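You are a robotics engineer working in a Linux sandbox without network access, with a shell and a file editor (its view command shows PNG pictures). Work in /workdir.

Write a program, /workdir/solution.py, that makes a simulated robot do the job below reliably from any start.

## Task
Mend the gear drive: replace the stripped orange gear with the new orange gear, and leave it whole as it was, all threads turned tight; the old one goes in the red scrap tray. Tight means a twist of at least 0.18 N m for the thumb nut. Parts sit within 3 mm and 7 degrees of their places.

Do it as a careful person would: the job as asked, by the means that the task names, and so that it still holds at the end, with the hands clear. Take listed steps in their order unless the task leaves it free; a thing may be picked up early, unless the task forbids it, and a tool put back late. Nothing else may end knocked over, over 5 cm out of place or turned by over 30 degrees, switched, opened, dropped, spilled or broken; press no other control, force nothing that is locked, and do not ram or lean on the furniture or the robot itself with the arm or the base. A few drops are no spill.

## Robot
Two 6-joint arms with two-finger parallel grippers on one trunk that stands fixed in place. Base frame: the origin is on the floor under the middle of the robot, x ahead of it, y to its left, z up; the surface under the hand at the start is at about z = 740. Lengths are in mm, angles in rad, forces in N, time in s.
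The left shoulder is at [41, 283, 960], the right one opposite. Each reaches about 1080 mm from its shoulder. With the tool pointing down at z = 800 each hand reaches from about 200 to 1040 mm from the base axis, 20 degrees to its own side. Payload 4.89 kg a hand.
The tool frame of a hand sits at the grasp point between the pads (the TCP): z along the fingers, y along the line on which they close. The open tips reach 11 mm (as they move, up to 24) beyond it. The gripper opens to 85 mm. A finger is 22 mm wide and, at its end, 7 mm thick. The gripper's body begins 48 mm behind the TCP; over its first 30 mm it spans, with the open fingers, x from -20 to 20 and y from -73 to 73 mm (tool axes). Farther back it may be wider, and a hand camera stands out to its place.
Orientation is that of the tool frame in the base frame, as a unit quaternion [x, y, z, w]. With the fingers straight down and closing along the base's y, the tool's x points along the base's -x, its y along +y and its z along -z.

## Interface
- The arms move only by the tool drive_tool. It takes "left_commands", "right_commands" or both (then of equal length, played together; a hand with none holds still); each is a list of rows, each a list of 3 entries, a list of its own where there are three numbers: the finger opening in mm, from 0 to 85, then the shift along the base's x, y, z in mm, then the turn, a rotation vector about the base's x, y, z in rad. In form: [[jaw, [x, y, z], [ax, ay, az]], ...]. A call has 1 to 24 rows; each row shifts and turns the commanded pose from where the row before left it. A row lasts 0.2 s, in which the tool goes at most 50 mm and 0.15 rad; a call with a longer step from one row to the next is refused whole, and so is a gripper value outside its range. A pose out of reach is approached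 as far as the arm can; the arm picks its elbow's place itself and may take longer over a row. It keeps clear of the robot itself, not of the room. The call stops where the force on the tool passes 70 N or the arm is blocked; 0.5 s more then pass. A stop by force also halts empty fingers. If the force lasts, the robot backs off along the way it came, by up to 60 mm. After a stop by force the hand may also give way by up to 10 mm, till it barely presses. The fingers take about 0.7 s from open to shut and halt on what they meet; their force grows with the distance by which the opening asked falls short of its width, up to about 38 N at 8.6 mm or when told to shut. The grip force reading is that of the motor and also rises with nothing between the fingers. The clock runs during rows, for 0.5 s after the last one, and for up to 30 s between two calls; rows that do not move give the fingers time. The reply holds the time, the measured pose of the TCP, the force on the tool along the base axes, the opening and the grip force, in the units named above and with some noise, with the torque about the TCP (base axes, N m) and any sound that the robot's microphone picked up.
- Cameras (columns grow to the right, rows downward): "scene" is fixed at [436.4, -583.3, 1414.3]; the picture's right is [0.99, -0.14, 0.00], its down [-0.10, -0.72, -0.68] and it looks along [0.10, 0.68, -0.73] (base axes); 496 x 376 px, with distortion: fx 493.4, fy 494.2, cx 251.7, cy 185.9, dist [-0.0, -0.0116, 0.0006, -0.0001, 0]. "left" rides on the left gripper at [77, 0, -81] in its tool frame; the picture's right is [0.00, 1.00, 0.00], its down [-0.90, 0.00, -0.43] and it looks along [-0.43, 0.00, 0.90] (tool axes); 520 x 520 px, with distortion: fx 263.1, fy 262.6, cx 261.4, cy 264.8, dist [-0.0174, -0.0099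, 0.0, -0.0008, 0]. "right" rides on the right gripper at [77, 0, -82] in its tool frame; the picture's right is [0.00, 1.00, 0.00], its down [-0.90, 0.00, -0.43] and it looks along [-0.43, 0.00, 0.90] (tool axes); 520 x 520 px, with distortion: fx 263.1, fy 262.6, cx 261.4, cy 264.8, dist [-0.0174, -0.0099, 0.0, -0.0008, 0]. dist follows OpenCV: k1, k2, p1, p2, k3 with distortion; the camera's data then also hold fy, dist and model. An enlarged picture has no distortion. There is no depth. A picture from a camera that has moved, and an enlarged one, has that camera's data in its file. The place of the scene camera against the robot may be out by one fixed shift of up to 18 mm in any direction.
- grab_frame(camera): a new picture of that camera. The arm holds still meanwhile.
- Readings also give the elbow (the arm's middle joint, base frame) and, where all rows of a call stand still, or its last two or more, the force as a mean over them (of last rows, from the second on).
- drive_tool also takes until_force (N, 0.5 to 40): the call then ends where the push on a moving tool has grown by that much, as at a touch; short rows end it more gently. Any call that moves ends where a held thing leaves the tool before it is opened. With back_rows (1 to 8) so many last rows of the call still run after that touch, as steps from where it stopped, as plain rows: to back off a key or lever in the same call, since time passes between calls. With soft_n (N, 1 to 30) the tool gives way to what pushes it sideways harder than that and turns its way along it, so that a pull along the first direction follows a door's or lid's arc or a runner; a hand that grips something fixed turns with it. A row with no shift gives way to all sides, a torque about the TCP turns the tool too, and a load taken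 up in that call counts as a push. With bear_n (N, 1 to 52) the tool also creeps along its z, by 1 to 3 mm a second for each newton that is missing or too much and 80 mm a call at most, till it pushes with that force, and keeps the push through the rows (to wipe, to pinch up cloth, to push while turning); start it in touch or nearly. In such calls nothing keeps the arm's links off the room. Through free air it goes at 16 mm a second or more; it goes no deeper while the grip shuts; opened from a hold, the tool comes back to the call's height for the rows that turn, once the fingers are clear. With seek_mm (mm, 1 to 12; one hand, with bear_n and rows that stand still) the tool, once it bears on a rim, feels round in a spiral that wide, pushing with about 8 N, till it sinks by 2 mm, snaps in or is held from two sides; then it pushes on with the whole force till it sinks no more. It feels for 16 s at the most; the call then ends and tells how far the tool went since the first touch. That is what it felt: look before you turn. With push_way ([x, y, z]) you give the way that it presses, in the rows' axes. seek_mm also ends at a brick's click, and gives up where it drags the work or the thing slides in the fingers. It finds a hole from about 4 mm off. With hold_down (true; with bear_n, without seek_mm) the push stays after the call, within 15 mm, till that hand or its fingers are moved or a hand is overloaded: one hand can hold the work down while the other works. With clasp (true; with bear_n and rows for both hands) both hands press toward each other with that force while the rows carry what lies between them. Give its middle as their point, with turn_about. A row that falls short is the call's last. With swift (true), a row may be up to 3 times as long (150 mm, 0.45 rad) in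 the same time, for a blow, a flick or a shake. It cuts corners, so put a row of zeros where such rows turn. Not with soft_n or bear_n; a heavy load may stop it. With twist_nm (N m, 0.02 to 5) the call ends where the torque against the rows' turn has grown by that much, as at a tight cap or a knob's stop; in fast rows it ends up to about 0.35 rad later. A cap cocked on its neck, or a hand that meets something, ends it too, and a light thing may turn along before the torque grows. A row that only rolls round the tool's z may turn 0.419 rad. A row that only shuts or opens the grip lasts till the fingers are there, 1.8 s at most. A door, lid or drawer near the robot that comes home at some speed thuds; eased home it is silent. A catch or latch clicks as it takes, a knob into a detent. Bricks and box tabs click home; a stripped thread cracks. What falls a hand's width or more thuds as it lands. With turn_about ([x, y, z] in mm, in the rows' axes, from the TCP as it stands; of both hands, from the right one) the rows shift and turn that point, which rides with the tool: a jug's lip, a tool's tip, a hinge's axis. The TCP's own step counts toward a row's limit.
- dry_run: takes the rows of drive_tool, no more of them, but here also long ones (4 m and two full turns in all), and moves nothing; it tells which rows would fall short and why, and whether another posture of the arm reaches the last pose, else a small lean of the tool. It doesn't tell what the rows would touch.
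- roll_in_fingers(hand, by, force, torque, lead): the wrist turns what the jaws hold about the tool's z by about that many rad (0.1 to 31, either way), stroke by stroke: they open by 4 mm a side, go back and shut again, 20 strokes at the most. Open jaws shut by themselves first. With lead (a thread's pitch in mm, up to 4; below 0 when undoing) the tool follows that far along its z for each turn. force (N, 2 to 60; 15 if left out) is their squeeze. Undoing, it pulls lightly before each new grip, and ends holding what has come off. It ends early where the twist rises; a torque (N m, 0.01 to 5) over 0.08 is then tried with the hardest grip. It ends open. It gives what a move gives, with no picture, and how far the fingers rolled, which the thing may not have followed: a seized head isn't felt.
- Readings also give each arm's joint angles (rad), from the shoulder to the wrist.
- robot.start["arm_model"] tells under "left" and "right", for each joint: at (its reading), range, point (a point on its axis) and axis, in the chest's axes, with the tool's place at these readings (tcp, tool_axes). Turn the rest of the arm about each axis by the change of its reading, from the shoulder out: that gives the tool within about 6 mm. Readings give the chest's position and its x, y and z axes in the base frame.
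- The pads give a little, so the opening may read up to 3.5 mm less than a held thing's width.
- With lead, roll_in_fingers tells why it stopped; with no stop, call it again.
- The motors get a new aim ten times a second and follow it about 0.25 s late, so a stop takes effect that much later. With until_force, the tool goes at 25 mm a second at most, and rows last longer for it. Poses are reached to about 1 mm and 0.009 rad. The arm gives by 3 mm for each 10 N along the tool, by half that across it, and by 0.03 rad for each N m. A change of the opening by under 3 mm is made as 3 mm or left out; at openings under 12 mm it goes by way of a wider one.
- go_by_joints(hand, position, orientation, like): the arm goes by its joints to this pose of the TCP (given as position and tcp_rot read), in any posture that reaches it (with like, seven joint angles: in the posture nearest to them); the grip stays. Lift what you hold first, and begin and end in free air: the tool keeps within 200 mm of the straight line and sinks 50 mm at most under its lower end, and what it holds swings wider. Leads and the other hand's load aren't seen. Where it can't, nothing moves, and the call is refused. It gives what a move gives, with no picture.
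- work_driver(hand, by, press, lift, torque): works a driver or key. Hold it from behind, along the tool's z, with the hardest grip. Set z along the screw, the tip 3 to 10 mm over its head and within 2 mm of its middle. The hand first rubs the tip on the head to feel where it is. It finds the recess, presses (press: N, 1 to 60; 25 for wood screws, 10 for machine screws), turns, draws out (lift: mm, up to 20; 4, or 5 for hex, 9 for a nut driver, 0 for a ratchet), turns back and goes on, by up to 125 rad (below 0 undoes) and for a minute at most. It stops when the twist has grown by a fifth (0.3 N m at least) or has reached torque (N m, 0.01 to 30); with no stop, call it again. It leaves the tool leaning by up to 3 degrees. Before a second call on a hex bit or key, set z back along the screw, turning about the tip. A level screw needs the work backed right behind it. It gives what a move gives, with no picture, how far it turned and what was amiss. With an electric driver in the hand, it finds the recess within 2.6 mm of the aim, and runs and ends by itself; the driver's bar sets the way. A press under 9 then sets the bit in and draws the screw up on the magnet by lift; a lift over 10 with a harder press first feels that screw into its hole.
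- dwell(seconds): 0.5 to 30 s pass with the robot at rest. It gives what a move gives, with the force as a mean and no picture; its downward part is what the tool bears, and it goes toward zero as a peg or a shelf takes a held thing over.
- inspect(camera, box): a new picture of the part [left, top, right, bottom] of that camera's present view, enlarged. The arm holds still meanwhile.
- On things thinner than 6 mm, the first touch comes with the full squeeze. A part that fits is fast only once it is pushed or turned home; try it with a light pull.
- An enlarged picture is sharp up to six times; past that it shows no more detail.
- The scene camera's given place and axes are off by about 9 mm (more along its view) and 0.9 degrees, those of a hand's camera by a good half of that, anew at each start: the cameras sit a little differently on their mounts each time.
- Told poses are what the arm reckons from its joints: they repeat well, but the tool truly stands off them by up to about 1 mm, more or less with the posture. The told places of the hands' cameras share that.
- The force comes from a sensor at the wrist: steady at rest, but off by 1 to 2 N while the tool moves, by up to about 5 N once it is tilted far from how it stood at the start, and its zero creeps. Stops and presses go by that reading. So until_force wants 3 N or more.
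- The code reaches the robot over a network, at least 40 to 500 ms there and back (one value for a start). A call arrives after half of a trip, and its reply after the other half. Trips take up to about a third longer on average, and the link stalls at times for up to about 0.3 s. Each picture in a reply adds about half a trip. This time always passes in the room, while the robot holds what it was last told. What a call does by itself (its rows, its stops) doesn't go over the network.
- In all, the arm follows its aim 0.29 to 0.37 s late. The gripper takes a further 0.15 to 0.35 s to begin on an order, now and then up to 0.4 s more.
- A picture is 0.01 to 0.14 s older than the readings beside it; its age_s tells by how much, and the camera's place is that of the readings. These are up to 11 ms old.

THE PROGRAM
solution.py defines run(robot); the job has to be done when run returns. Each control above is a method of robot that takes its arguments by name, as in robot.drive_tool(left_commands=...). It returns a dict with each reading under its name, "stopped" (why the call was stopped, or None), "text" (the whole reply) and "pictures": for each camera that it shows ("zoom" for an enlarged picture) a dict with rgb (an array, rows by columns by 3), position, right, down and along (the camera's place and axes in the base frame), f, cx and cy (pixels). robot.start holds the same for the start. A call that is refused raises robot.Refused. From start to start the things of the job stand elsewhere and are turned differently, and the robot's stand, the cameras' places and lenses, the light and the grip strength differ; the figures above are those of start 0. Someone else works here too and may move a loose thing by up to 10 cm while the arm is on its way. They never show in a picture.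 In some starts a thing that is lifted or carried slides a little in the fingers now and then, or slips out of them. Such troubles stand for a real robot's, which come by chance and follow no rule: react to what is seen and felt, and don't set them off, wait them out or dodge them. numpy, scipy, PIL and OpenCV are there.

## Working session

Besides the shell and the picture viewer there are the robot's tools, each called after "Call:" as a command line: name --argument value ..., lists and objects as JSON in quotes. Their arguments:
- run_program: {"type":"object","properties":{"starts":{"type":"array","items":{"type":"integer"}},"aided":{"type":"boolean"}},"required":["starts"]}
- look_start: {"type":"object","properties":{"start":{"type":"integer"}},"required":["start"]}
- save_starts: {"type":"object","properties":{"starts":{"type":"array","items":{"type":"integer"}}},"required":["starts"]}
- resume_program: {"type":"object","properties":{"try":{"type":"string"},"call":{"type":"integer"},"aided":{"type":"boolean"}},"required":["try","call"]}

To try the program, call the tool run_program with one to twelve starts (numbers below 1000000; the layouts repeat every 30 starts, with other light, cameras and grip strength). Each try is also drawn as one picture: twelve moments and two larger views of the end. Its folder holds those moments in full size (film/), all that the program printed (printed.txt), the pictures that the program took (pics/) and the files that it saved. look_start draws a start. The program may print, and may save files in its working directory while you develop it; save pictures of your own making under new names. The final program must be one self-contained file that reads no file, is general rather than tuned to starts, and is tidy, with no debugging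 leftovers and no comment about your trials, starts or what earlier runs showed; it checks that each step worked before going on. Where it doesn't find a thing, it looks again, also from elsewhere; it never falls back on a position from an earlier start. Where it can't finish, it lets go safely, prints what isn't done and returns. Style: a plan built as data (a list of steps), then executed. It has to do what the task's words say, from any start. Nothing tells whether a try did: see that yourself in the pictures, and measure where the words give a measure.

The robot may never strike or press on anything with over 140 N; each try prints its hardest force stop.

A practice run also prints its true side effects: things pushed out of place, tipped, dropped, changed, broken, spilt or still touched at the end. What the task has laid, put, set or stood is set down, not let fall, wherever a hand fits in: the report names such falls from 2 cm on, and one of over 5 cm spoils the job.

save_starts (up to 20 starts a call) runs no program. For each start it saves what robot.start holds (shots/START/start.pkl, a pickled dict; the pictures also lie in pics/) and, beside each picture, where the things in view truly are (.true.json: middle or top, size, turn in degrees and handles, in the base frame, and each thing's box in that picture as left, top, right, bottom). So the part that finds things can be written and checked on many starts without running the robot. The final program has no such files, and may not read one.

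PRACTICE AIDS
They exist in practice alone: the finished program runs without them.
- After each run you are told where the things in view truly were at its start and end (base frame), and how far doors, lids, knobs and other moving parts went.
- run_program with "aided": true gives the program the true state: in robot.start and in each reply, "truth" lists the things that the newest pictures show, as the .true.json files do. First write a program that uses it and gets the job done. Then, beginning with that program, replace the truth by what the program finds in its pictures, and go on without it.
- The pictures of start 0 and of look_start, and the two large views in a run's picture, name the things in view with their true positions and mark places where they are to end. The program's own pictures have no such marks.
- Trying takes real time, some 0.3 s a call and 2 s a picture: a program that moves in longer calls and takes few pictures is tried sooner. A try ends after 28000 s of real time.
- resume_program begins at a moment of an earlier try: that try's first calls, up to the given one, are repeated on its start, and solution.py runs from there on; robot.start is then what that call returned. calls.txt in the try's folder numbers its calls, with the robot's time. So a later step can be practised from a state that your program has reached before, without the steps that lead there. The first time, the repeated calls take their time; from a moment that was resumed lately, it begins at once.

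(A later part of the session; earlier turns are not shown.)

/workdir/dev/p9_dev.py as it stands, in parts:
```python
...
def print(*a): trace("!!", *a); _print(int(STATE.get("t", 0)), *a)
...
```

Call:
run_program --starts '[30,32,33,35,36,37,38,39,42,50]'

```text
start 30: the program ran to its end; ended at 717 s after 440 calls; force stops 0; side effects: none; picture: runs/017_start30/film.png
truly, at the start (base frame, mm): small green gear middle [540.0, -13.0, 782.0], turned -70.0 degrees; new orange gear middle [563.0, -246.0, 752.0], turned -132.0 degrees; large blue gear middle [540.0, -106.0, 782.0], turned -90.0 degrees; wooden strip middle [540.0, -60.0, 792.0], turned -90.0 degrees; thumb nut middle [540.0, 32.0, 802.0], turned -90.0 degrees; thumb nut middle [540.0, -152.0, 802.0], turned -90.0 degrees; stripped orange gear middle [540.0, -55.0, 782.0], turned -90.0 degrees; red scrap tray top [545.0, 175.0, 752.0], turned -90.0 degrees; red scrap tray middle [545.0, 175.0, 760.0], turned -90.0 degrees; drive base middle [540.0, -60.0, 777.0], turned -90.0 degrees; black work board middle [505.0, -60.0, 747.0], turned -90.0 degrees; gear drive leaflet middle [828.0, 41.0, 873.0], turned -84.0 degrees; folded red t-shirt middle [710.0, -603.0, 771.0], turned -89.0 degrees; folded blue t-shirt middle [719.0, -598.0, 750.0], turned -91.0 degrees; yellow painting t-shirt middle [705.0, 471.0, 775.0], its own corners (two of the hem, then the upper outer ends) [[709.0, 552.0, 742.0], [728.0, 476.0, 741.0], [607.0, 455.0, 741.0], [778.0, 532.0, 743.0]], the middle of its top edge [652.0, 379.0, 742.0], 17% lying open
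truly, at the end (base frame, mm): small green gear middle [540.0, -14.0, 782.0], turned -70.0 degrees; new orange gear middle [540.0, -56.0, 782.0], turned -30.0 degrees; large blue gear middle [540.0, -106.0, 782.0], turned -90.0 degrees; wooden strip middle [540.0, -60.0, 792.0], turned -90.0 degrees; thumb nut middle [540.0, 32.0, 802.0], turned -43.0 degrees; thumb nut middle [540.0, -152.0, 802.0], turned -44.0 degrees; stripped orange gear middle [545.0, 175.0, 756.0], turned 180.0 degrees; red scrap tray top [545.0, 175.0, 752.0], turned -90.0 degrees; red scrap tray middle [545.0, 175.0, 760.0], turned -90.0 degrees; drive base middle [540.0, -60.0, 777.0], turned -90.0 degrees; gear drive leaflet middle [828.0, 41.0, 873.0], turned -84.0 degrees; black work board middle [505.0, -60.0, 747.0], turned -90.0 degrees
716 The drive is mended and the stripped gear lies in the scrap tray.

start 32: the program ran to its end; ended at 734 s after 453 calls; force stops 0; side effects: none; picture: runs/017_start32/film.png
truly, at the start (base frame, mm): small green gear middle [540.0, -13.0, 782.0], turned -70.0 degrees; new orange gear middle [588.0, -239.0, 752.0], turned -151.0 degrees; large blue gear middle [540.0, -107.0, 782.0], turned -90.0 degrees; wooden strip middle [540.0, -60.0, 792.0], turned -90.0 degrees; thumb nut middle [540.0, 32.0, 802.0], turned -90.0 degrees; thumb nut middle [540.0, -152.0, 802.0], turned -90.0 degrees; stripped orange gear middle [540.0, -56.0, 782.0], turned -90.0 degrees; red scrap tray top [545.0, 175.0, 752.0], turned -90.0 degrees; yellow painting t-shirt middle [705.0, 471.0, 775.0], its own corners (two of the hem, then the upper outer ends) [[710.0, 552.0, 742.0], [728.0, 476.0, 741.0], [607.0, 455.0, 741.0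], [778.0, 532.0, 743.0]], the middle of its top edge [652.0, 379.0, 742.0], 17% lying open; drive base middle [540.0, -60.0, 777.0], turned -90.0 degrees; black work board middle [505.0, -60.0, 747.0], turned -90.0 degrees; red scrap tray middle [545.0, 175.0, 760.0], turned -90.0 degrees; gear drive leaflet middle [831.0, -21.0, 873.0], turned -94.0 degrees
truly, at the end (base frame, mm): small green gear middle [539.0, -13.0, 782.0], turned -69.0 degrees; new orange gear middle [540.0, -55.0, 782.0], turned -89.0 degrees; large blue gear middle [540.0, -105.0, 782.0], turned -90.0 degrees; wooden strip middle [539.0, -59.0, 792.0], turned -90.0 degrees; thumb nut middle [539.0, 32.0, 802.0], turned -114.0 degrees; thumb nut middle [540.0, -152.0, 802.0], turned -120.0 degrees; stripped orange gear middle [546.0, 176.0, 756.0], turned 180.0 degrees; red scrap tray top [545.0, 175.0, 752.0], turned -90.0 degrees; red scrap tray middle [545.0, 175.0, 760.0], turned -90.0 degrees; drive base middle [540.0, -60.0, 777.0], turned -90.0 degrees; black work board middle [505.0, -60.0, 747.0], turned -90.0 degrees; gear drive leaflet middle [831.0, -21.0, 873.0], turned -94.0 degrees
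733 The drive is mended and the stripped gear lies in the scrap tray.

start 33: the program ran to its end; ended at 1125 s after 590 calls; force stops 0; side effects: none; picture: runs/017_start33/film.png
truly, at the start (base frame, mm): small green gear middle [490.0, 37.0, 782.0], turned -70.0 degrees; new orange gear middle [551.0, -199.0, 752.0], turned 134.0 degrees; large blue gear middle [490.0, -57.0, 782.0], turned -90.0 degrees; wooden strip middle [490.0, -10.0, 792.0], turned -90.0 degrees; thumb nut middle [490.0, 82.0, 802.0], turned -90.0 degrees; thumb nut middle [490.0, -102.0, 802.0], turned -90.0 degrees; stripped orange gear middle [490.0, -6.0, 782.0], turned -90.0 degrees; red scrap tray top [495.0, 225.0, 752.0], turned -90.0 degrees; gear drive leaflet middle [784.0, 77.0, 873.0], turned -92.0 degrees; yellow painting t-shirt middle [655.0, 521.0, 775.0], its own corners (two of the hem, then the upper outer ends) [[660.0, 602.0, 742.0], [678.0, 526.0, 741.0], [557.0, 505.0, 741.0], [728.0, 582.0, 743.0]], the middle of its top edge [602.0, 429.0, 742.0], 17% lying open; drive base middle [490.0, -10.0, 777.0], turned -90.0 degrees; red scrap tray middle [495.0, 225.0, 760.0], turned -90.0 degrees; black work board middle [455.0, -10.0, 747.0], turned -90.0 degrees
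truly, at the end (base frame, mm): small green gear middle [489.0, 37.0, 782.0], turned -70.0 degrees; new orange gear middle [489.0, -5.0, 782.0], turned -119.0 degrees; large blue gear middle [490.0, -56.0, 782.0], turned -89.0 degrees; wooden strip middle [532.0, -9.0, 770.0], turned -79.0 degrees; thumb nut middle [422.0, 137.0, 755.0], turned -92.0 degrees; thumb nut middle [480.0, -178.0, 755.0], turned -92.0 degrees; stripped orange gear middle [495.0, 225.0, 756.0], turned 180.0 degrees; red scrap tray top [495.0, 225.0, 752.0], turned -90.0 degrees; drive base middle [490.0, -10.0, 777.0], turned -90.0 degrees; black work board middle [455.0, -10.0, 747.0], turned -90.0 degrees; red scrap tray middle [495.0, 225.0, 760.0], turned -90.0 degrees; gear drive leaflet middle [784.0, 77.0, 873.0], turned -92.0 degrees; yellow painting t-shirt middle [655.0, 521.0, 775.0], its own corners (two of the hem, then the upper outer ends) [[660.0, 602.0, 742.0], [678.0, 526.0, 741.0], [557.0, 505.0, 741.0], [728.0, 582.0, 743.0]], the middle of its top edge [602.0, 429.0, 742.0], 17% lying open
551 Trouble while trying to put the new gear on its peg: the arm was stopped (stopped in row 4 (right hand): the held thing left the tool; the commanded pose is now the measured one)
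653 Trouble while trying to put the strip back: the strip has slipped out of the fingers
774 Trouble while trying to put the strip back: the strip is nowhere to be seen
888 Trouble while trying to put the strip back: the strip is nowhere to be seen
1002 Trouble while trying to put the strip back: the strip is nowhere to be seen
1115 Trouble while trying to put the strip back: the strip is nowhere to be seen
1124 Not done: put the strip back; put the second nut on its stud; screw the second nut down; tighten the second nut; put the first nut on its stud; screw the first nut down; tighten the first nut; check that the drive is whole; check that the stripped gear lies in the tray; draw the hand clear

start 35: the program ran to its end; ended at 805 s after 457 calls; force stops 0; side effects: none; picture: runs/017_start35/film.png
truly, at the start (base frame, mm): small green gear middle [490.0, -63.0, 782.0], turned -70.0 degrees; new orange gear middle [373.0, -110.0, 752.0], turned 60.0 degrees; large blue gear middle [490.0, -156.0, 782.0], turned -90.0 degrees; wooden strip middle [490.0, -110.0, 792.0], turned -90.0 degrees; thumb nut middle [490.0, -18.0, 802.0], turned -90.0 degrees; thumb nut middle [490.0, -202.0, 802.0], turned -90.0 degrees; stripped orange gear middle [490.0, -105.0, 782.0], turned -90.0 degrees; red scrap tray top [495.0, 125.0, 752.0], turned -90.0 degrees; red scrap tray middle [495.0, 125.0, 760.0], turned -90.0 degrees; gear drive leaflet middle [773.0, -47.0, 873.0], turned -80.0 degrees; yellow painting t-shirt middle [655.0, 421.0, 775.0], its own corners (two of the hem, then the upper outer ends) [[659.0, 502.0, 742.0], [678.0, 426.0, 741.0], [557.0, 405.0, 741.0], [728.0, 482.0, 743.0]], the middle of its top edge [602.0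, 329.0, 742.0], 17% lying open; drive base middle [490.0, -110.0, 777.0], turned -90.0 degrees; folded red t-shirt middle [660.0, -653.0, 771.0], turned -89.0 degrees; black work board middle [455.0, -110.0, 747.0], turned -90.0 degrees; folded blue t-shirt middle [669.0, -648.0, 750.0], turned -91.0 degrees
truly, at the end (base frame, mm): small green gear middle [489.0, -64.0, 782.0], turned -69.0 degrees; new orange gear middle [490.0, -106.0, 782.0], turned 150.0 degrees; large blue gear middle [490.0, -157.0, 782.0], turned -90.0 degrees; wooden strip middle [490.0, -110.0, 792.0], turned -90.0 degrees; thumb nut middle [490.0, -18.0, 802.0], turned -115.0 degrees; thumb nut middle [490.0, -202.0, 802.0], turned 171.0 degrees; stripped orange gear middle [495.0, 126.0, 756.0], turned 179.0 degrees; red scrap tray top [495.0, 125.0, 752.0], turned -90.0 degrees; red scrap tray middle [495.0, 125.0, 760.0], turned -90.0 degrees; drive base middle [490.0, -110.0, 777.0], turned -90.0 degrees; black work board middle [455.0, -110.0, 747.0], turned -90.0 degrees; gear drive leaflet middle [773.0, -47.0, 873.0], turned -80.0 degrees
804 The drive is mended and the stripped gear lies in the scrap tray.

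start 36: the program ran to its end; ended at 613 s after 488 calls; force stops 0; side effects: none; picture: runs/017_start36/film.png
truly, at the start (base frame, mm): small green gear middle [440.0, 37.0, 782.0], turned -70.0 degrees; new orange gear middle [383.0, -225.0, 752.0], turned -56.0 degrees; large blue gear middle [440.0, -57.0, 782.0], turned -90.0 degrees; wooden strip middle [440.0, -10.0, 792.0], turned -90.0 degrees; thumb nut middle [440.0, 82.0, 802.0], turned -90.0 degrees; thumb nut middle [440.0, -102.0, 802.0], turned -90.0 degrees; stripped orange gear middle [440.0, -6.0, 782.0], turned -90.0 degrees; red scrap tray top [445.0, 225.0, 752.0], turned -90.0 degrees; yellow painting t-shirt middle [605.0, 521.0, 775.0], its own corners (two of the hem, then the upper outer ends) [[610.0, 602.0, 742.0], [628.0, 526.0, 741.0], [507.0, 505.0, 741.0], [678.0, 582.0, 743.0]], the middle of its top edge [552.0, 429.0, 742.0], 17% lying open; red scrap tray middle [445.0, 225.0, 760.0], turned -90.0 degrees; gear drive leaflet middle [739.0, 43.0, 873.0], turned -92.0 degrees; folded red t-shirt middle [610.0, -553.0, 771.0], turned -89.0 degrees; drive base middle [440.0, -10.0, 777.0], turned -90.0 degrees; folded blue t-shirt middle [618.0, -548.0, 750.0], turned -91.0 degrees; black work board middle [405.0, -10.0, 747.0], turned -90.0 degrees
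truly, at the end (base frame, mm): small green gear middle [441.0, 36.0, 782.0], turned -70.0 degrees; new orange gear middle [383.0, -225.0, 752.0], turned -56.0 degrees; large blue gear middle [441.0, -56.0, 782.0], turned -90.0 degrees; wooden strip middle [345.0, -24.0, 750.0], turned -90.0 degrees; thumb nut middle [373.0, 137.0, 755.0], turned -92.0 degrees; thumb nut middle [470.0, -169.0, 755.0], turned -91.0 degrees; stripped orange gear middle [441.0, -6.0, 782.0], turned -90.0 degrees; red scrap tray top [445.0, 225.0, 752.0], turned -90.0 degrees; black work board middle [405.0, -10.0, 747.0], turned -90.0 degrees; drive base middle [440.0, -10.0, 777.0], turned -90.0 degrees; yellow painting t-shirt middle [605.0, 521.0, 775.0], its own corners (two of the hem, then the upper outer ends) [[610.0, 602.0, 742.0], [628.0, 526.0, 741.0], [507.0, 505.0, 741.0], [678.0, 582.0, 743.0]], the middle of its top edge [552.0, 429.0, 742.0], 17% lying open
406 Trouble while trying to put the stripped gear in the scrap tray: the old gear is nowhere to be seen
456 Trouble while trying to put the stripped gear in the scrap tray: the old gear is nowhere to be seen
508 Trouble while trying to put the stripped gear in the scrap tray: the old gear is nowhere to be seen
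558 Trouble while trying to put the stripped gear in the scrap tray: the old gear is nowhere to be seen
608 Trouble while trying to put the stripped gear in the scrap tray: the old gear is nowhere to be seen
613 Not done: put the stripped gear in the scrap tray; put the new gear on its peg; put the strip back; put the second nut on its stud; screw the second nut down; tighten the second nut; put the first nut on its stud; screw the first nut down; tighten the first nut; check that the drive is whole; check that the stripped gear lies in the tray; draw the hand clear

start 37: the program ran to its end; ended at 632 s after 491 calls; force stops 0; side effects: none; picture: runs/017_start37/film.png
truly, at the start (base frame, mm): small green gear middle [440.0, -63.0, 782.0], turned -70.0 degrees; new orange gear middle [395.0, -296.0, 752.0], turned 139.0 degrees; large blue gear middle [440.0, -156.0, 782.0], turned -90.0 degrees; wooden strip middle [440.0, -110.0, 792.0], turned -90.0 degrees; thumb nut middle [440.0, -18.0, 802.0], turned -90.0 degrees; thumb nut middle [440.0, -202.0, 802.0], turned -90.0 degrees; stripped orange gear middle [440.0, -105.0, 782.0], turned -90.0 degrees; red scrap tray top [445.0, 125.0, 752.0], turned -90.0 degrees; red scrap tray middle [445.0, 125.0, 760.0], turned -90.0 degrees; gear drive leaflet middle [706.0, -29.0, 873.0], turned -92.0 degrees; folded red t-shirt middle [610.0, -653.0, 771.0], turned -89.0 degrees; yellow painting t-shirt middle [605.0, 421.0, 775.0], its own corners (two of the hem, then the upper outer ends) [[609.0, 502.0, 742.0], [628.0, 426.0, 741.0], [507.0, 405.0, 741.0], [678.0, 482.0, 743.0]], the middle of its top edge [552.0, 329.0, 742.0], 17% lying open; drive base middle [440.0, -110.0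, 777.0], turned -90.0 degrees; folded blue t-shirt middle [619.0, -648.0, 750.0], turned -91.0 degrees; black work board middle [405.0, -110.0, 747.0], turned -90.0 degrees
truly, at the end (base frame, mm): small green gear middle [440.0, -63.0, 782.0], turned -70.0 degrees; new orange gear middle [395.0, -296.0, 752.0], turned 139.0 degrees; large blue gear middle [440.0, -156.0, 782.0], turned -90.0 degrees; wooden strip middle [345.0, -110.0, 750.0], turned -90.0 degrees; thumb nut middle [374.0, 35.0, 755.0], turned -19.0 degrees; thumb nut middle [470.0, -268.0, 755.0], turned -18.0 degrees; stripped orange gear middle [440.0, -106.0, 782.0], turned -90.0 degrees; red scrap tray top [445.0, 125.0, 752.0], turned -90.0 degrees; drive base middle [440.0, -110.0, 777.0], turned -90.0 degrees; black work board middle [405.0, -110.0, 747.0], turned -90.0 degrees; red scrap tray middle [445.0, 125.0, 760.0], turned -90.0 degrees; yellow painting t-shirt middle [605.0, 421.0, 775.0], its own corners (two of the hem, then the upper outer ends) [[609.0, 502.0, 742.0], [628.0, 426.0, 741.0], [507.0, 405.0, 741.0], [678.0, 482.0, 743.0]], the middle of its top edge [552.0, 329.0, 742.0], 17% lying open
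413 Trouble while trying to put the stripped gear in the scrap tray: the old gear is nowhere to be seen
467 Trouble while trying to put the stripped gear in the scrap tray: the old gear is nowhere to be seen
521 Trouble while trying to put the stripped gear in the scrap tray: the old gear is nowhere to be seen
574 Trouble while trying to put the stripped gear in the scrap tray: the old gear is nowhere to be seen
627 Trouble while trying to put the stripped gear in the scrap tray: the old gear is nowhere to be seen
632 Not done: put the stripped gear in the scrap tray; put the new gear on its peg; put the strip back; put the second nut on its stud; screw the second nut down; tighten the second nut; put the first nut on its stud; screw the first nut down; tighten the first nut; check that the drive is whole; check that the stripped gear lies in the tray; draw the hand clear

start 38: the program ran to its end; ended at 530 s after 332 calls; force stops 0; side effects: none; picture: runs/017_start38/film.png
truly, at the start (base frame, mm): small green gear middle [540.0, -163.0, 782.0], turned -70.0 degrees; new orange gear middle [592.0, -380.0, 752.0], turned -106.0 degrees; large blue gear middle [540.0, -256.0, 782.0], turned -90.0 degrees; wooden strip middle [540.0, -210.0, 792.0], turned -90.0 degrees; thumb nut middle [540.0, -118.0, 802.0], turned -90.0 degrees; thumb nut middle [540.0, -302.0, 802.0], turned -90.0 degrees; stripped orange gear middle [540.0, -205.0, 782.0], turned -90.0 degrees; red scrap tray top [545.0, 25.0, 752.0], turned -90.0 degrees; red scrap tray middle [545.0, 25.0, 760.0], turned -90.0 degrees; drive base middle [540.0, -210.0, 777.0], turned -90.0 degrees; black work board middle [505.0, -210.0, 747.0], turned -90.0 degrees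; gear drive leaflet middle [810.0, -114.0, 873.0], turned -95.0 degrees; yellow painting t-shirt middle [705.0, 321.0, 775.0], its own corners (two of the hem, then the upper outer ends) [[709.0, 402.0, 742.0], [728.0, 326.0, 741.0], [607.0, 305.0, 741.0], [778.0, 382.0, 743.0]], the middle of its top edge [652.0, 229.0, 742.0], 17% lying open; folded red t-shirt middle [710.0, -753.0, 771.0], turned -89.0 degrees; folded blue t-shirt middle [719.0, -748.0, 750.0], turned -91.0 degrees
truly, at the end (base frame, mm): small green gear middle [540.0, -163.0, 782.0], turned -70.0 degrees; new orange gear middle [540.0, -206.0, 782.0], turned -30.0 degrees; large blue gear middle [541.0, -256.0, 782.0], turned -90.0 degrees; wooden strip middle [398.0, -210.0, 750.0], turned -91.0 degrees; thumb nut middle [473.0, -65.0, 755.0], turned -19.0 degrees; thumb nut middle [519.0, -377.0, 755.0], turned -94.0 degrees; stripped orange gear middle [545.0, 26.0, 756.0], turned -180.0 degrees; red scrap tray top [545.0, 25.0, 752.0], turned -90.0 degrees; black work board middle [505.0, -210.0, 747.0], turned -90.0 degrees; drive base middle [540.0, -210.0, 777.0], turned -90.0 degrees
440 Trouble while trying to put the strip back: the arm was stopped (stopped in row 3 (right hand): the held thing left the tool; the commanded pose is now the measured one)
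456 Trouble while trying to put the strip back: something is in the way
476 Trouble while trying to put the strip back: something is in the way
499 Trouble while trying to put the strip back: something is in the way
521 Trouble while trying to put the strip back: something is in the way
530 Not done: put the strip back; put the second nut on its stud; screw the second nut down; tighten the second nut; put the first nut on its stud; screw the first nut down; tighten the first nut; check that the drive is whole; check that the stripped gear lies in the tray; draw the hand clear

start 39: the program ran to its end; ended at 649 s after 494 calls; force stops 0; side effects: none; picture: runs/017_start39/film.png
truly, at the start (base frame, mm): small green gear middle [540.0, -113.0, 782.0], turned -70.0 degrees; new orange gear middle [447.0, -191.0, 752.0], turned 6.0 degrees; large blue gear middle [540.0, -207.0, 782.0], turned -90.0 degrees; wooden strip middle [540.0, -160.0, 792.0], turned -90.0 degrees; thumb nut middle [540.0, -68.0, 802.0], turned -90.0 degrees; thumb nut middle [540.0, -252.0, 802.0], turned -90.0 degrees; stripped orange gear middle [540.0, -156.0, 782.0], turned -90.0 degrees; red scrap tray top [545.0, 75.0, 752.0], turned -90.0 degrees; red scrap tray middle [545.0, 75.0, 760.0], turned -90.0 degrees; drive base middle [540.0, -160.0, 777.0], turned -90.0 degrees; black work board middle [505.0, -160.0, 747.0], turned -90.0 degrees; yellow painting t-shirt middle [705.0, 371.0, 775.0], its own corners (two of the hem, then the upper outer ends) [[710.0, 452.0, 742.0], [728.0, 376.0, 741.0], [607.0, 355.0, 741.0], [778.0, 432.0, 743.0]], the middle of its top edge [652.0, 279.0, 742.0], 17% lying open; gear drive leaflet middle [799.0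, -84.0, 873.0], turned -91.0 degrees; folded red t-shirt middle [710.0, -703.0, 771.0], turned -89.0 degrees
truly, at the end (base frame, mm): small green gear middle [540.0, -114.0, 782.0], turned -70.0 degrees; new orange gear middle [447.0, -191.0, 752.0], turned 6.0 degrees; large blue gear middle [541.0, -207.0, 782.0], turned -90.0 degrees; wooden strip middle [429.0, -45.0, 750.0], turned -90.0 degrees; thumb nut middle [474.0, -14.0, 755.0], turned -15.0 degrees; thumb nut middle [567.0, -319.0, 755.0], turned -91.0 degrees; stripped orange gear middle [540.0, -156.0, 782.0], turned -90.0 degrees; red scrap tray top [545.0, 75.0, 752.0], turned -90.0 degrees; drive base middle [540.0, -160.0, 777.0], turned -90.0 degrees; black work board middle [505.0, -160.0, 747.0], turned -90.0 degrees; red scrap tray middle [545.0, 75.0, 760.0], turned -90.0 degrees; gear drive leaflet middle [799.0, -84.0, 873.0], turned -91.0 degrees
425 Trouble while trying to put the stripped gear in the scrap tray: the old gear is nowhere to be seen
480 Trouble while trying to put the stripped gear in the scrap tray: the old gear is nowhere to be seen
536 Trouble while trying to put the stripped gear in the scrap tray: the old gear is nowhere to be seen
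590 Trouble while trying to put the stripped gear in the scrap tray: the old gear is nowhere to be seen
644 Trouble while trying to put the stripped gear in the scrap tray: the old gear is nowhere to be seen
649 Not done: put the stripped gear in the scrap tray; put the new gear on its peg; put the strip back; put the second nut on its stud; screw the second nut down; tighten the second nut; put the first nut on its stud; screw the first nut down; tighten the first nut; check that the drive is whole; check that the stripped gear lies in the tray; draw the hand clear

start 42: the program ran to its end; ended at 727 s after 488 calls; force stops 1, the hardest at 70 N; side effects: none; picture: runs/017_start42/film.png
truly, at the start (base frame, mm): small green gear middle [440.0, -113.0, 782.0], turned -70.0 degrees; new orange gear middle [320.0, -362.0, 752.0], turned 160.0 degrees; large blue gear middle [440.0, -206.0, 782.0], turned -90.0 degrees; wooden strip middle [440.0, -160.0, 792.0], turned -90.0 degrees; thumb nut middle [440.0, -68.0, 802.0], turned -90.0 degrees; thumb nut middle [440.0, -252.0, 802.0], turned -90.0 degrees; stripped orange gear middle [440.0, -155.0, 782.0], turned -90.0 degrees; red scrap tray top [445.0, 75.0, 752.0], turned -90.0 degrees; red scrap tray middle [445.0, 75.0, 760.0], turned -90.0 degrees; gear drive leaflet middle [736.0, -70.0, 873.0], turned -92.0 degrees; drive base middle [440.0, -160.0, 777.0], turned -90.0 degrees; black work board middle [405.0, -160.0, 747.0], turned -90.0 degrees; folded red t-shirt middle [610.0, -703.0, 771.0], turned -89.0 degrees; folded blue t-shirt middle [619.0, -698.0, 750.0], turned -91.0 degrees; yellow painting t-shirt middle [605.0, 371.0, 775.0], its own corners (two of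 the hem, then the upper outer ends) [[609.0, 452.0, 742.0], [628.0, 376.0, 741.0], [507.0, 355.0, 741.0], [678.0, 432.0, 743.0]], the middle of its top edge [552.0, 279.0, 742.0], 17% lying open
truly, at the end (base frame, mm): small green gear middle [440.0, -114.0, 782.0], turned -70.0 degrees; new orange gear middle [440.0, -156.0, 782.0], turned -150.0 degrees; large blue gear middle [440.0, -206.0, 782.0], turned -90.0 degrees; wooden strip middle [439.0, -160.0, 792.0], turned -90.0 degrees; thumb nut middle [439.0, -68.0, 802.0], turned -113.0 degrees; thumb nut middle [440.0, -252.0, 802.0], turned -82.0 degrees; stripped orange gear middle [445.0, 74.0, 756.0], turned -180.0 degrees; red scrap tray top [445.0, 75.0, 752.0], turned -90.0 degrees; red scrap tray middle [445.0, 75.0, 760.0], turned -90.0 degrees; drive base middle [440.0, -160.0, 777.0], turned -90.0 degrees; black work board middle [405.0, -160.0, 747.0], turned -90.0 degrees; gear drive leaflet middle [736.0, -70.0, 873.0], turned -92.0 degrees; yellow painting t-shirt middle [605.0, 371.0, 775.0], its own corners (two of the hem, then the upper outer ends) [[609.0, 452.0, 742.0], [628.0, 376.0, 741.0], [507.0, 355.0, 741.0], [678.0, 432.0, 743.0]], the middle of its top edge [552.0, 279.0, 742.0], 17% lying open
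727 The drive is mended and the stripped gear lies in the scrap tray.

start 50: the program ran to its end; ended at 758 s after 467 calls; force stops 0; side effects: none; picture: runs/017_start50/film.png
truly, at the start (base frame, mm): small green gear middle [440.0, -163.0, 782.0], turned -70.0 degrees; new orange gear middle [336.0, -248.0, 752.0], turned 135.0 degrees; large blue gear middle [440.0, -256.0, 782.0], turned -90.0 degrees; wooden strip middle [440.0, -210.0, 792.0], turned -90.0 degrees; thumb nut middle [440.0, -118.0, 802.0], turned -90.0 degrees; thumb nut middle [440.0, -302.0, 802.0], turned -90.0 degrees; stripped orange gear middle [440.0, -205.0, 782.0], turned -90.0 degrees; red scrap tray top [445.0, 25.0, 752.0], turned -90.0 degrees; red scrap tray middle [445.0, 25.0, 760.0], turned -90.0 degrees; drive base middle [440.0, -210.0, 777.0], turned -90.0 degrees; black work board middle [405.0, -210.0, 747.0], turned -90.0 degrees; gear drive leaflet middle [716.0, -165.0, 873.0], turned -98.0 degrees; folded red t-shirt middle [610.0, -753.0, 771.0], turned -89.0 degrees; folded blue t-shirt middle [619.0, -748.0, 750.0], turned -91.0 degrees
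truly, at the end (base frame, mm): small green gear middle [440.0, -164.0, 782.0], turned -70.0 degrees; new orange gear middle [440.0, -206.0, 782.0], turned -120.0 degrees; large blue gear middle [440.0, -257.0, 782.0], turned -90.0 degrees; wooden strip middle [440.0, -211.0, 792.0], turned -90.0 degrees; thumb nut middle [440.0, -118.0, 802.0], turned -43.0 degrees; thumb nut middle [440.0, -302.0, 802.0], turned -6.0 degrees; stripped orange gear middle [445.0, 24.0, 756.0], turned -179.0 degrees; red scrap tray top [445.0, 25.0, 752.0], turned -90.0 degrees; red scrap tray middle [445.0, 25.0, 760.0], turned -90.0 degrees; drive base middle [440.0, -210.0, 777.0], turned -90.0 degrees; black work board middle [405.0, -210.0, 747.0], turned -90.0 degrees; gear drive leaflet middle [716.0, -165.0, 873.0], turned -98.0 degrees
757 The drive is mended and the stripped gear lies in the scrap tray.
```

```bash
cd /workdir/runs; for s in 36 37 39; do echo == $s; grep -A7 "step put the stripped" 017_start$s/trace.txt | head -9 | cut -c1-150; done; echo; grep -h "locate old\|teeth" 017_start{30,32,33,35,38,42,50}/trace.txt | cut -c1-40 | tr '\n' ';'; echo; echo == 42; grep -n "stop:" 017_start42/trace.txt | grep -v "changed by as\|torque grew" | cut -c1-250
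```

```text
== 36
220 354 step put the stripped gear in the scrap tray
222 358 locate old 0.49 0.81 (441.1 -6.2 786.9 y0.0 l0.1,0.1)
222 358 teeth 12
224 361 survey drive (440.9 -10.3 747.7 y-0.2 l0.0,0.0) tray [[445.26 220.45] 1.57]
233 362 search old gear 0.24 (448.1 -56.3 756.7 y-15.0 l0.0,0.0)
235 367 locate old 0.13 0.45 (457.7 -66.4 760.9 y-13.9 l0.2,-0.5)
235 367 search old gear 0.24 (448.1 -6.7 756.7 y1.7 l0.0,0.0)
237 370 locate old 0.14 0.37 (452.6 -6.5 760.7 y-1.6 l0.0,-1.0)
--
== 37
223 359 step put the stripped gear in the scrap tray
225 363 locate old 0.48 0.78 (440.3 -106.1 787.4 y0.1 l0.0,0.0)
225 363 teeth 10
227 365 survey drive (440.3 -110.3 748.0 y-0.2 l0.0,0.0) tray [[445.44 119.38] 1.57]
236 367 search old gear 0.25 (447.0 -106.8 757.1 y1.7 l0.0,0.0)
238 372 locate old 0.15 0.39 (456.0 -106.5 753.0 y-3.2 l1.3,-1.4)
238 372 search old gear 0.22 (447.8 -157.2 757.1 y-15.0 l0.0,0.0)
240 376 locate old 0.14 0.39 (448.7 -150.3 762.3 y-20.2 l0.6,0.4)
--
== 39
226 368 step put the stripped gear in the scrap tray
228 372 locate old 0.46 0.79 (541.4 -156.2 787.6 y0.4 l0.0,0.1)
228 372 teeth 10
230 375 survey drive (540.8 -159.9 748.7 y0.1 l0.0,0.0) tray [[543.65 70.21] 1.57]
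239 376 search old gear 0.25 (547.3 -156.5 757.8 y1.7 l0.0,0.0)
241 382 locate old 0.14 0.40 (552.5 -156.6 762.3 y-1.5 l0.5,-1.3)
241 382 search old gear 0.23 (548.1 -206.9 757.8 y-15.0 l0.0,0.0)
243 385 locate old 0.14 0.44 (557.2 -205.9 761.3 y-8.0 l1.9,-1.1)
--

217 354 locate old 0.47 0.74 (539.9 -55.;225 367 locate old 0.46 0.72 (540.4 -55.;229 372 locate old 0.52 0.68 (544.4 175.;235 383 locate old 0.61 0.72 (544.9 175.;437 712 locate old 0.57 0.69 (544.8 175.;223 366 locate old 0.50 0.76 (539.5 -55.;237 388 locate old 0.49 0.75 (539.0 -55.;241 393 locate old 0.48 0.71 (544.8 175.;247 403 locate old 0.60 0.75 (545.3 175.;450 730 locate old 0.58 0.78 (545.4 175.;236 478 locate old 0.50 0.77 (489.7 -5.2;248 501 locate old 0.48 0.72 (489.2 -5.1;252 508 locate old 0.52 0.70 (494.8 224.;258 520 locate old 0.59 0.74 (495.3 224.;221 398 locate old 0.48 0.75 (491.2 -106;234 421 locate old 0.41 0.76 (491.2 -106;238 426 locate old 0.55 0.71 (495.1 125.;244 437 locate old 0.57 0.74 (495.0 125.;454 800 locate old 0.58 0.73 (495.3 125.;222 349 locate old 0.46 0.80 (540.0 -204;235 369 locate old 0.45 0.75 (540.0 -204;239 374 locate old 0.55 0.73 (544.6 26.0;245 384 locate old 0.55 0.73 (544.8 26.1;250 380 locate old 0.44 0.77 (439.7 -155;259 394 locate old 0.46 0.73 (439.2 -155;263 399 locate old 0.55 0.72 (444.8 73.6;269 408 locate old 0.60 0.77 (444.5 74.5;485 724 locate old 0.58 0.77 (444.7 74.3;231 372 locate old 0.49 0.78 (440.2 -206;245 393 locate old 0.43 0.70 (440.4 -205;249 398 locate old 0.57 0.71 (444.4 24.1;255 409 locate old 0.56 0.73 (444.7 24.1;464 753 locate old 0.58 0.71 (444.3 24.4;
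== 42
112:243 370   stop: row 6 : the force on the tool passed its limit at 70 [0.2, -0.1, 0.7] [-0.03, 0.07, 0.01] [344.3, -160.7, 772.3]
```

```bash
cd /workdir/runs; echo == 33; sed -n '/step put the new gear/,$p' 017_start33/trace.txt | head -64 | cut -c1-170; echo == 38;  sed -n '/step put the strip back/,$p' 017_start38/trace.txt | head -34 | cut -c1-170
```

```text
== 33
260 522 step put the new gear on its peg
262 527 locate new 0.84 0.98 (550.7 -198.7 756.2 y-16.5 l-0.1,0.1)
271 545 grasp new gear (550.6 -198.7 768.7 y-1.5 l0.0,0.0) (550.4 -198.5 768.6 y-1.7 l0.0,0.0) 53.50
274 549 locate new 0.64 0.97 (551.3 -198.2 838.9 y-16.5 l-1.8,0.2)
274 549 held new gear (0.4 0.3 -10.9 y-14.8 l-1.8,0.1) 53.50
275 552   stop: row 4 : the held thing left the tool; the commanded  [-0.3, 0.1, 0.0] [-0.02, -0.09, 0.0] [523.9, -74.0, 856.0]
275 552 !! Trouble while trying to put the new gear on its peg: the arm was stopped (stopped in row 4 (right hand): the held thing left the tool; the commanded pose is no
277 555 step put the new gear on its peg
279 557 locate new 0.12 0.17 (546.0 -194.6 757.6 y-31.4 l0.2,0.4)
281 561 survey drive (489.8 -9.9 747.4 y-0.1 l0.0,0.0) tray [[493.42 220.64] 1.57]
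290 564 search new gear 0.63 (529.8 -152.3 756.5 y-15.0 l0.0,0.0)
292 574 locate new 0.84 0.97 (530.6 -152.4 756.4 y-16.2 l-0.0,0.2)
297 585 grasp new gear (530.5 -152.4 768.7 y-31.2 l0.0,0.0) (530.6 -152.7 769.2 y-31.1 l0.2,-0.2) 53.50
300 589 locate new 0.66 0.94 (530.9 -152.2 837.9 y-16.2 l-1.6,1.0)
300 589 held new gear (-0.0 0.3 -11.7 y14.9 l-2.0,0.0) 53.50
304 592 drive gear 13 0.71
304 592 drive gear 9 0.90
304 592 drive (489.8 -9.6 747.1 y0.3 l0.0,0.0) 0.86
307 600 locate new 0.73 0.90 (489.8 -5.0 810.0 y90.6 l-0.0,-0.1)
307 600 held new gear (-0.1 0.3 -11.6 y14.9 l-1.9,-0.0) 53.50
308 603 settled (490.2 -5.1 818.5 y75.7 l0.4,1.9) (490.4 -5.4 797.7 y75.5 l0.5,1.9)
309 607   stop: row 12 : the force on the tool changed by as much as [-0.2, 0.4, 1.2] [-0.05, -0.08, 0.02] [489.9, -5.4, 797.8]
310 607 locate new 0.79 0.92 (489.6 -5.3 786.3 y90.6 l0.0,-0.0)
310 607 held new gear (-0.1 0.3 -11.6 y14.9 l-1.9,-0.1) 53.50
310 607 proud new gear 0.20 (489.9 -5.4 797.8 y75.7 l0.4,1.9) (490.4 -5.4 797.7 y75.5 l0.5,1.9)
316 615 drive gear 13 0.77
316 615 drive gear 9 0.94
316 615 drive (489.8 -9.5 747.0 y0.4 l0.0,0.0) 0.87
316 615 locate new 0.83 0.94 (489.7 -5.2 786.0 y0.6 l-0.0,0.2)
316 615 fitted new gear (-0.1 0.1 -0.0 y0.2 l-0.0,0.2)
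316 615 step put the strip back
319 619 locate strip 0.82 0.96 (394.1 -8.6 752.1 y0.0 l-0.1,-0.8)
325 636 grasp strip (394.0 -8.6 772.6 y90.0 l0.0,0.0) (394.1 -8.4 772.4 y90.3 l0.0,-0.2) 19.90
329 640 locate strip 0.75 0.84 (394.3 -8.7 829.1 y0.1 l-0.1,0.3)
329 640 held strip (-0.4 0.1 -20.0 y-90.4 l0.4,0.1) 19.90
333 646 drive gear 13 0.79
333 646 drive gear 9 0.90
333 646 drive (489.8 -9.6 747.0 y0.3 l0.0,0.0) 0.84
335 653   stop: row 3 : the held thing left the tool; the commanded  [-0.5, 0.4, -0.1] [-0.09, -0.08, 0.01] [489.7, -9.7, 837.0]
335 653 !! Trouble while trying to put the strip back: the strip has slipped out of the fingers
338 658 step put the strip back
341 662 locate strip 0.46 0.29 (382.5 -19.8 753.5 y0.2 l-0.3,1.1)
343 668 survey drive (489.8 -9.6 747.0 y0.3 l0.0,0.0) tray [[494.06 219.74] 1.57]
352 670 search strip 0.64 (537.7 -7.9 752.5 y7.7 l0.0,0.0)
355 682 locate strip 0.45 0.39 (539.8 -9.1 749.7 y7.1 l0.1,-0.9)
355 682 search strip 0.53 (543.7 -51.1 752.5 y7.7 l0.0,0.0)
358 691 locate strip 0.42 0.41 (542.3 -49.6 757.2 y-172.9 l0.2,-2.4)
358 691 search strip 0.46 (540.1 -23.5 752.5 y7.7 l0.0,0.0)
361 699 locate strip 0.46 0.36 (538.3 -7.4 753.4 y7.1 l0.1,-2.1)
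363 704 survey drive (489.8 -9.6 747.0 y0.3 l0.0,0.0) tray [[493.91 220.64] 1.57]
372 707 search strip 0.52 (540.9 -5.1 752.5 y5.1 l0.0,0.0)
375 720 locate strip 0.44 0.39 (540.0 -9.5 748.8 y7.4 l0.5,-1.9)
375 720 search strip 0.48 (539.7 9.3 752.5 y5.1 l0.0,0.0)
378 728 locate strip 0.43 0.41 (536.9 -7.2 756.2 y7.6 l0.7,-1.2)
378 728 search strip 0.46 (544.5 -44.7 752.5 y5.1 l0.0,0.0)
381 737 locate strip 0.46 0.39 (542.5 -50.0 757.0 y-172.7 l0.6,-2.8)
383 742 survey drive (489.8 -9.6 747.0 y0.3 l0.0,0.0) tray [[493.52 220.54] 1.57]
392 746 search strip 0.59 (537.4 -14.8 752.5 y7.7 l0.0,0.0)
395 758 locate strip 0.43 0.38 (539.8 -8.4 750.1 y6.9 l-0.2,-1.4)
395 758 search strip 0.50 (544.6 -61.6 752.5 y7.7 l0.0,0.0)
398 767 locate strip 0.40 0.39 (542.1 -49.4 757.5 y-173.0 l0.1,-2.8)
398 767 search strip 0.46 (531.4 33.2 752.5 y7.7 l0.0,0.0)
401 775 locate strip 0.37 0.37 (533.8 32.5 752.3 y7.0 l0.2,-1.5)
401 775 !! Trouble while trying to put the strip back: the strip is nowhere to be seen
== 38
274 421 step put the strip back
277 423 locate strip 0.86 0.96 (447.1 -209.4 752.7 y0.2 l-0.1,-0.5)
284 437 grasp strip (447.0 -209.4 773.0 y90.3 l0.0,0.0) (447.0 -209.3 773.3 y90.6 l0.0,-0.2) 20.00
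286 441   stop: row 3 : the held thing left the tool; the commanded  [0.5, 0.5, -1.6] [-0.06, 0.07, -0.03] [447.2, -209.8, 849.7]
286 441 !! Trouble while trying to put the strip back: the arm was stopped (stopped in row 3 (right hand): the held thing left the tool; the commanded pose is now the mea
288 443 step put the strip back
291 447 locate strip 0.46 0.62 (434.4 -219.6 748.9 y-0.1 l-0.2,5.2)
295 457   stop: row 4 : the force on the tool changed by as much as  [0.1, 0.6, 0.0] [-0.02, 0.01, -0.02] [434.6, -219.2, 776.1]
295 457 !! Trouble while trying to put the strip back: something is in the way
298 462 step put the strip back
301 466 locate strip 0.44 0.63 (436.6 -223.0 744.3 y179.8 l-0.4,1.7)
305 476   stop: row 4 : the force on the tool changed by as much as  [-0.3, 0.7, 0.1] [-0.07, -0.05, -0.01] [436.9, -223.0, 771.1]
305 476 !! Trouble while trying to put the strip back: something is in the way
308 482 step put the strip back
311 486 locate strip 0.43 0.64 (436.2 -222.6 743.7 y179.9 l-0.1,-3.7)
317 499   stop: row 4 : the force on the tool changed by as much as  [0.4, 0.7, 0.2] [-0.06, 0.05, -0.01] [436.0, -222.3, 771.1]
317 499 !! Trouble while trying to put the strip back: something is in the way
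320 505 step put the strip back
323 509 locate strip 0.45 0.64 (436.5 -238.1 743.9 y-179.8 l0.5,1.3)
328 521   stop: row 4 : the force on the tool changed by as much as  [0.9, 1.0, 0.1] [-0.09, 0.08, -0.02] [436.7, -237.8, 771.0]
328 521 !! Trouble while trying to put the strip back: something is in the way
332 530 !! Not done: put the strip back; put the second nut on its stud; screw the second nut down; tighten the second nut; put the first nut on its stud; screw the first
```

```bash
cd /workdir/runs; sed -n 100,118p 017_start42/trace.txt | cut -c1-170; grep -E "^ *(24[0-5]) " 017_start42/calls.txt | cut -c1-300; ls 017_start38/pics | grep -E "^(28|29|30)" | head -30; ls 017_start33/pics | grep -E "^(33|34|35)" | grep png; cat ../dev/tile.py
```

```text
216 337   stop: row 5 : the force on the tool changed by as much as  [0.4, 0.6, -0.1] [-0.09, 0.03, 0.02] [374.2, -14.3, 775.5]
216 337 set down second nut True 0.23
220 341 locate nut 0.83 0.93 (373.4 -14.3 763.4 y-0.9 l0.0,-0.2)
220 341 step lay the strip aside
222 344 survey drive (440.1 -159.9 748.0 y-0.0 l0.0,-0.0) tray [[444.84 69.65] 1.57]
225 347 locate strip 0.78 0.89 (440.1 -160.4 795.2 y0.4 l-0.1,-0.6)
228 350 locate strip 0.74 0.87 (440.1 -160.3 795.0 y0.4 l-0.1,-0.7)
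233 359 grasp strip (440.0 -160.4 812.5 y90.5 l0.0,0.0) (439.6 -160.8 813.4 y90.6 l-0.2,0.1) 19.90
237 362 locate strip 0.75 0.79 (439.8 -160.9 831.6 y0.4 l-0.0,0.8)
237 362 held strip (0.5 -0.2 -18.3 y-90.2 l0.6,-0.3) 19.90
241 364 locate strip 0.79 0.81 (344.2 -160.5 832.7 y-0.2 l0.1,0.4)
241 364 held strip (0.6 -0.3 -18.3 y-90.2 l0.9,-0.2) 19.90
243 370   stop: row 6 : the force on the tool passed its limit at 70 [0.2, -0.1, 0.7] [-0.03, 0.07, 0.01] [344.3, -160.7, 772.3]
243 370   text: stops so far: 1, the hardest at 70 N
243 370 set down strip True -0.19
244 372   text: stops so far: 1, the hardest at 70 N
245 373   text: stops so far: 1, the hardest at 70 N
246 377   text: stops so far: 1, the hardest at 70 N
248 377 locate strip 0.88 0.95 (345.2 -159.9 753.0 y0.0 l-0.1,-1.0)
240 364.5 s inspect
241 364.6 s inspect
242 368.6 s drive_tool
243 370.4 s drive_tool
244 371.6 s drive_tool
245 373.1 s drive_tool
282_zoom.json
282_zoom.png
284_zoom.json
284_zoom.png
286_zoom.json
286_zoom.png
296_zoom.json
296_zoom.png
298_zoom.json
298_zoom.png
299_zoom.json
299_zoom.png
300_zoom.json
300_zoom.png
303_zoom.json
303_zoom.png
306_zoom.json
306_zoom.png
330_zoom.png
331_zoom.png
332_zoom.png
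333_zoom.png
334_zoom.png
337_zoom.png
345_zoom.png
347_zoom.png
348_zoom.png
349_zoom.png
352_zoom.png
356_zoom.png
import sys,numpy as np,cv2
from PIL import Image
out=sys.argv[1]; ncol=int(sys.argv[2]); size=int(sys.argv[3]); fs=sys.argv[4:]
ims=[]
for f in fs:
    im=np.array(Image.open(f).convert('RGB')); s=size/max(im.shape[:2])
    im=cv2.resize(im,None,fx=s,fy=s,interpolation=cv2.INTER_AREA if s<1 else cv2.INTER_CUBIC)
    c=np.zeros((size,size,3),np.uint8); c[:im.shape[0],:im.shape[1]]=im[:size,:size]
    cv2.putText(c,f.split('/')[-1][:-4],(3,14),0,0.45,(0,255,255),1)
    ims.append(c)
while len(ims)%ncol: ims.append(np.zeros_like(ims[0]))
Image.fromarray(np.vstack([np.hstack(ims[i:i+ncol]) for i in range(0,len(ims),ncol)])).save(out)
```

```bash
cd /workdir/runs; python ../dev/tile.py /workdir/dev/t.png 4 380 017_start38/pics/{284,286,296,298}_zoom.png 017_start33/pics/{333,334,337}_zoom.png $(ls 017_start33/film/* | tail -1); ls 017_start33/film 017_start38/pics | head -30 | tr '\n' ' '; cat 017_start38/pics/284_zoom.json
```

```text
017_start33/film: 00_0s.png 01_40s.png 02_79s.png 03_115s.png 04_176s.png 05_249s.png 06_393s.png 07_545s.png 08_709s.png 09_828s.png 10_970s.png 11_1125s.png  017_start38/pics: 000_left.json 000_left.png 000_right.json 000_right.png 000_scene.json 000_scene.png 006_zoom.json 006_zoom.png 009_zoom.json 009_zoom.png 011_zoom.json 011_zoom.png 012_zoom.json 012_zoom.png 013_zoom.json {"position": [512.5, 25.2, 979.8], "right": [-0.0013, 1.0, -0.0046], "down": [0.9014, 0.0032, 0.433], "along": [0.433, -0.0037, -0.9014], "f": 235.6, "cx": 260.2, "cy": 265.4, "age_s": 0.029}
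```

View /workdir/dev/t.png

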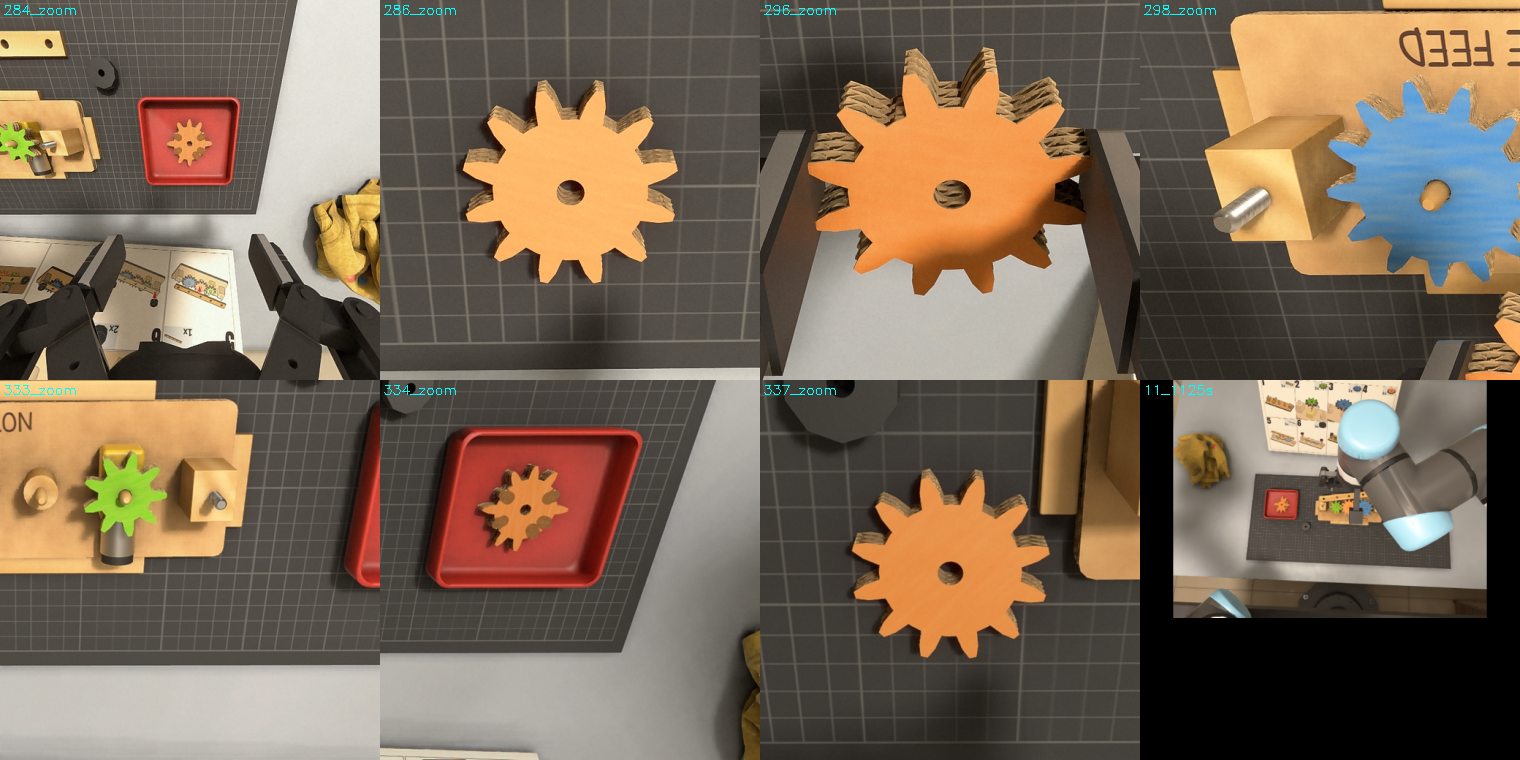

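```bash
cd /workdir/dev; cat > cp.py <<'PY'
import sys,glob,subprocess
def pics(run):
    calls=[int(l.split()[0]) for l in open(f'/workdir/runs/{run}/calls.txt') if l.split()[-1]=='inspect']
    fs=sorted(glob.glob(f'/workdir/runs/{run}/pics/*_zoom.png'),key=lambda f:int(f.split('/')[-1].split('_')[0]))
    return dict(zip(calls,fs))
if __name__=='__main__':
    # cp.py ncol size run:call,call ...
    fs=[]
    for a in sys.argv[3:]:
        run,cs=a.split(':'); p=pics(run)
        fs+=[p[int(c)] for c in cs.split(',')]
    subprocess.run(['python','/workdir/dev/tile.py','/workdir/dev/t.png',sys.argv[1],sys.argv[2],*fs])
PY
python -c "
from cp import *
for r in ('017_start38','017_start33'):
    p=pics(r); print(len(p), len(glob.glob(f'/workdir/runs/{r}/pics/*_zoom.png')), [c for c in p if 284<c<356])
"; python cp.py 4 380 017_start38:290,291,300,301 017_start33:343,354,355 017_start36:222
```

```text
98 98 [290, 291, 300, 301, 310, 311, 322, 323]
290 290 [285, 286, 287, 288, 289, 290, 292, 300, 302, 303, 304, 307, 310, 314, 315, 316, 318, 319, 328, 329, 331, 332, 333, 340, 341, 343, 345, 346, 347, 348, 349, 350, 351, 352, 354, 355]
```

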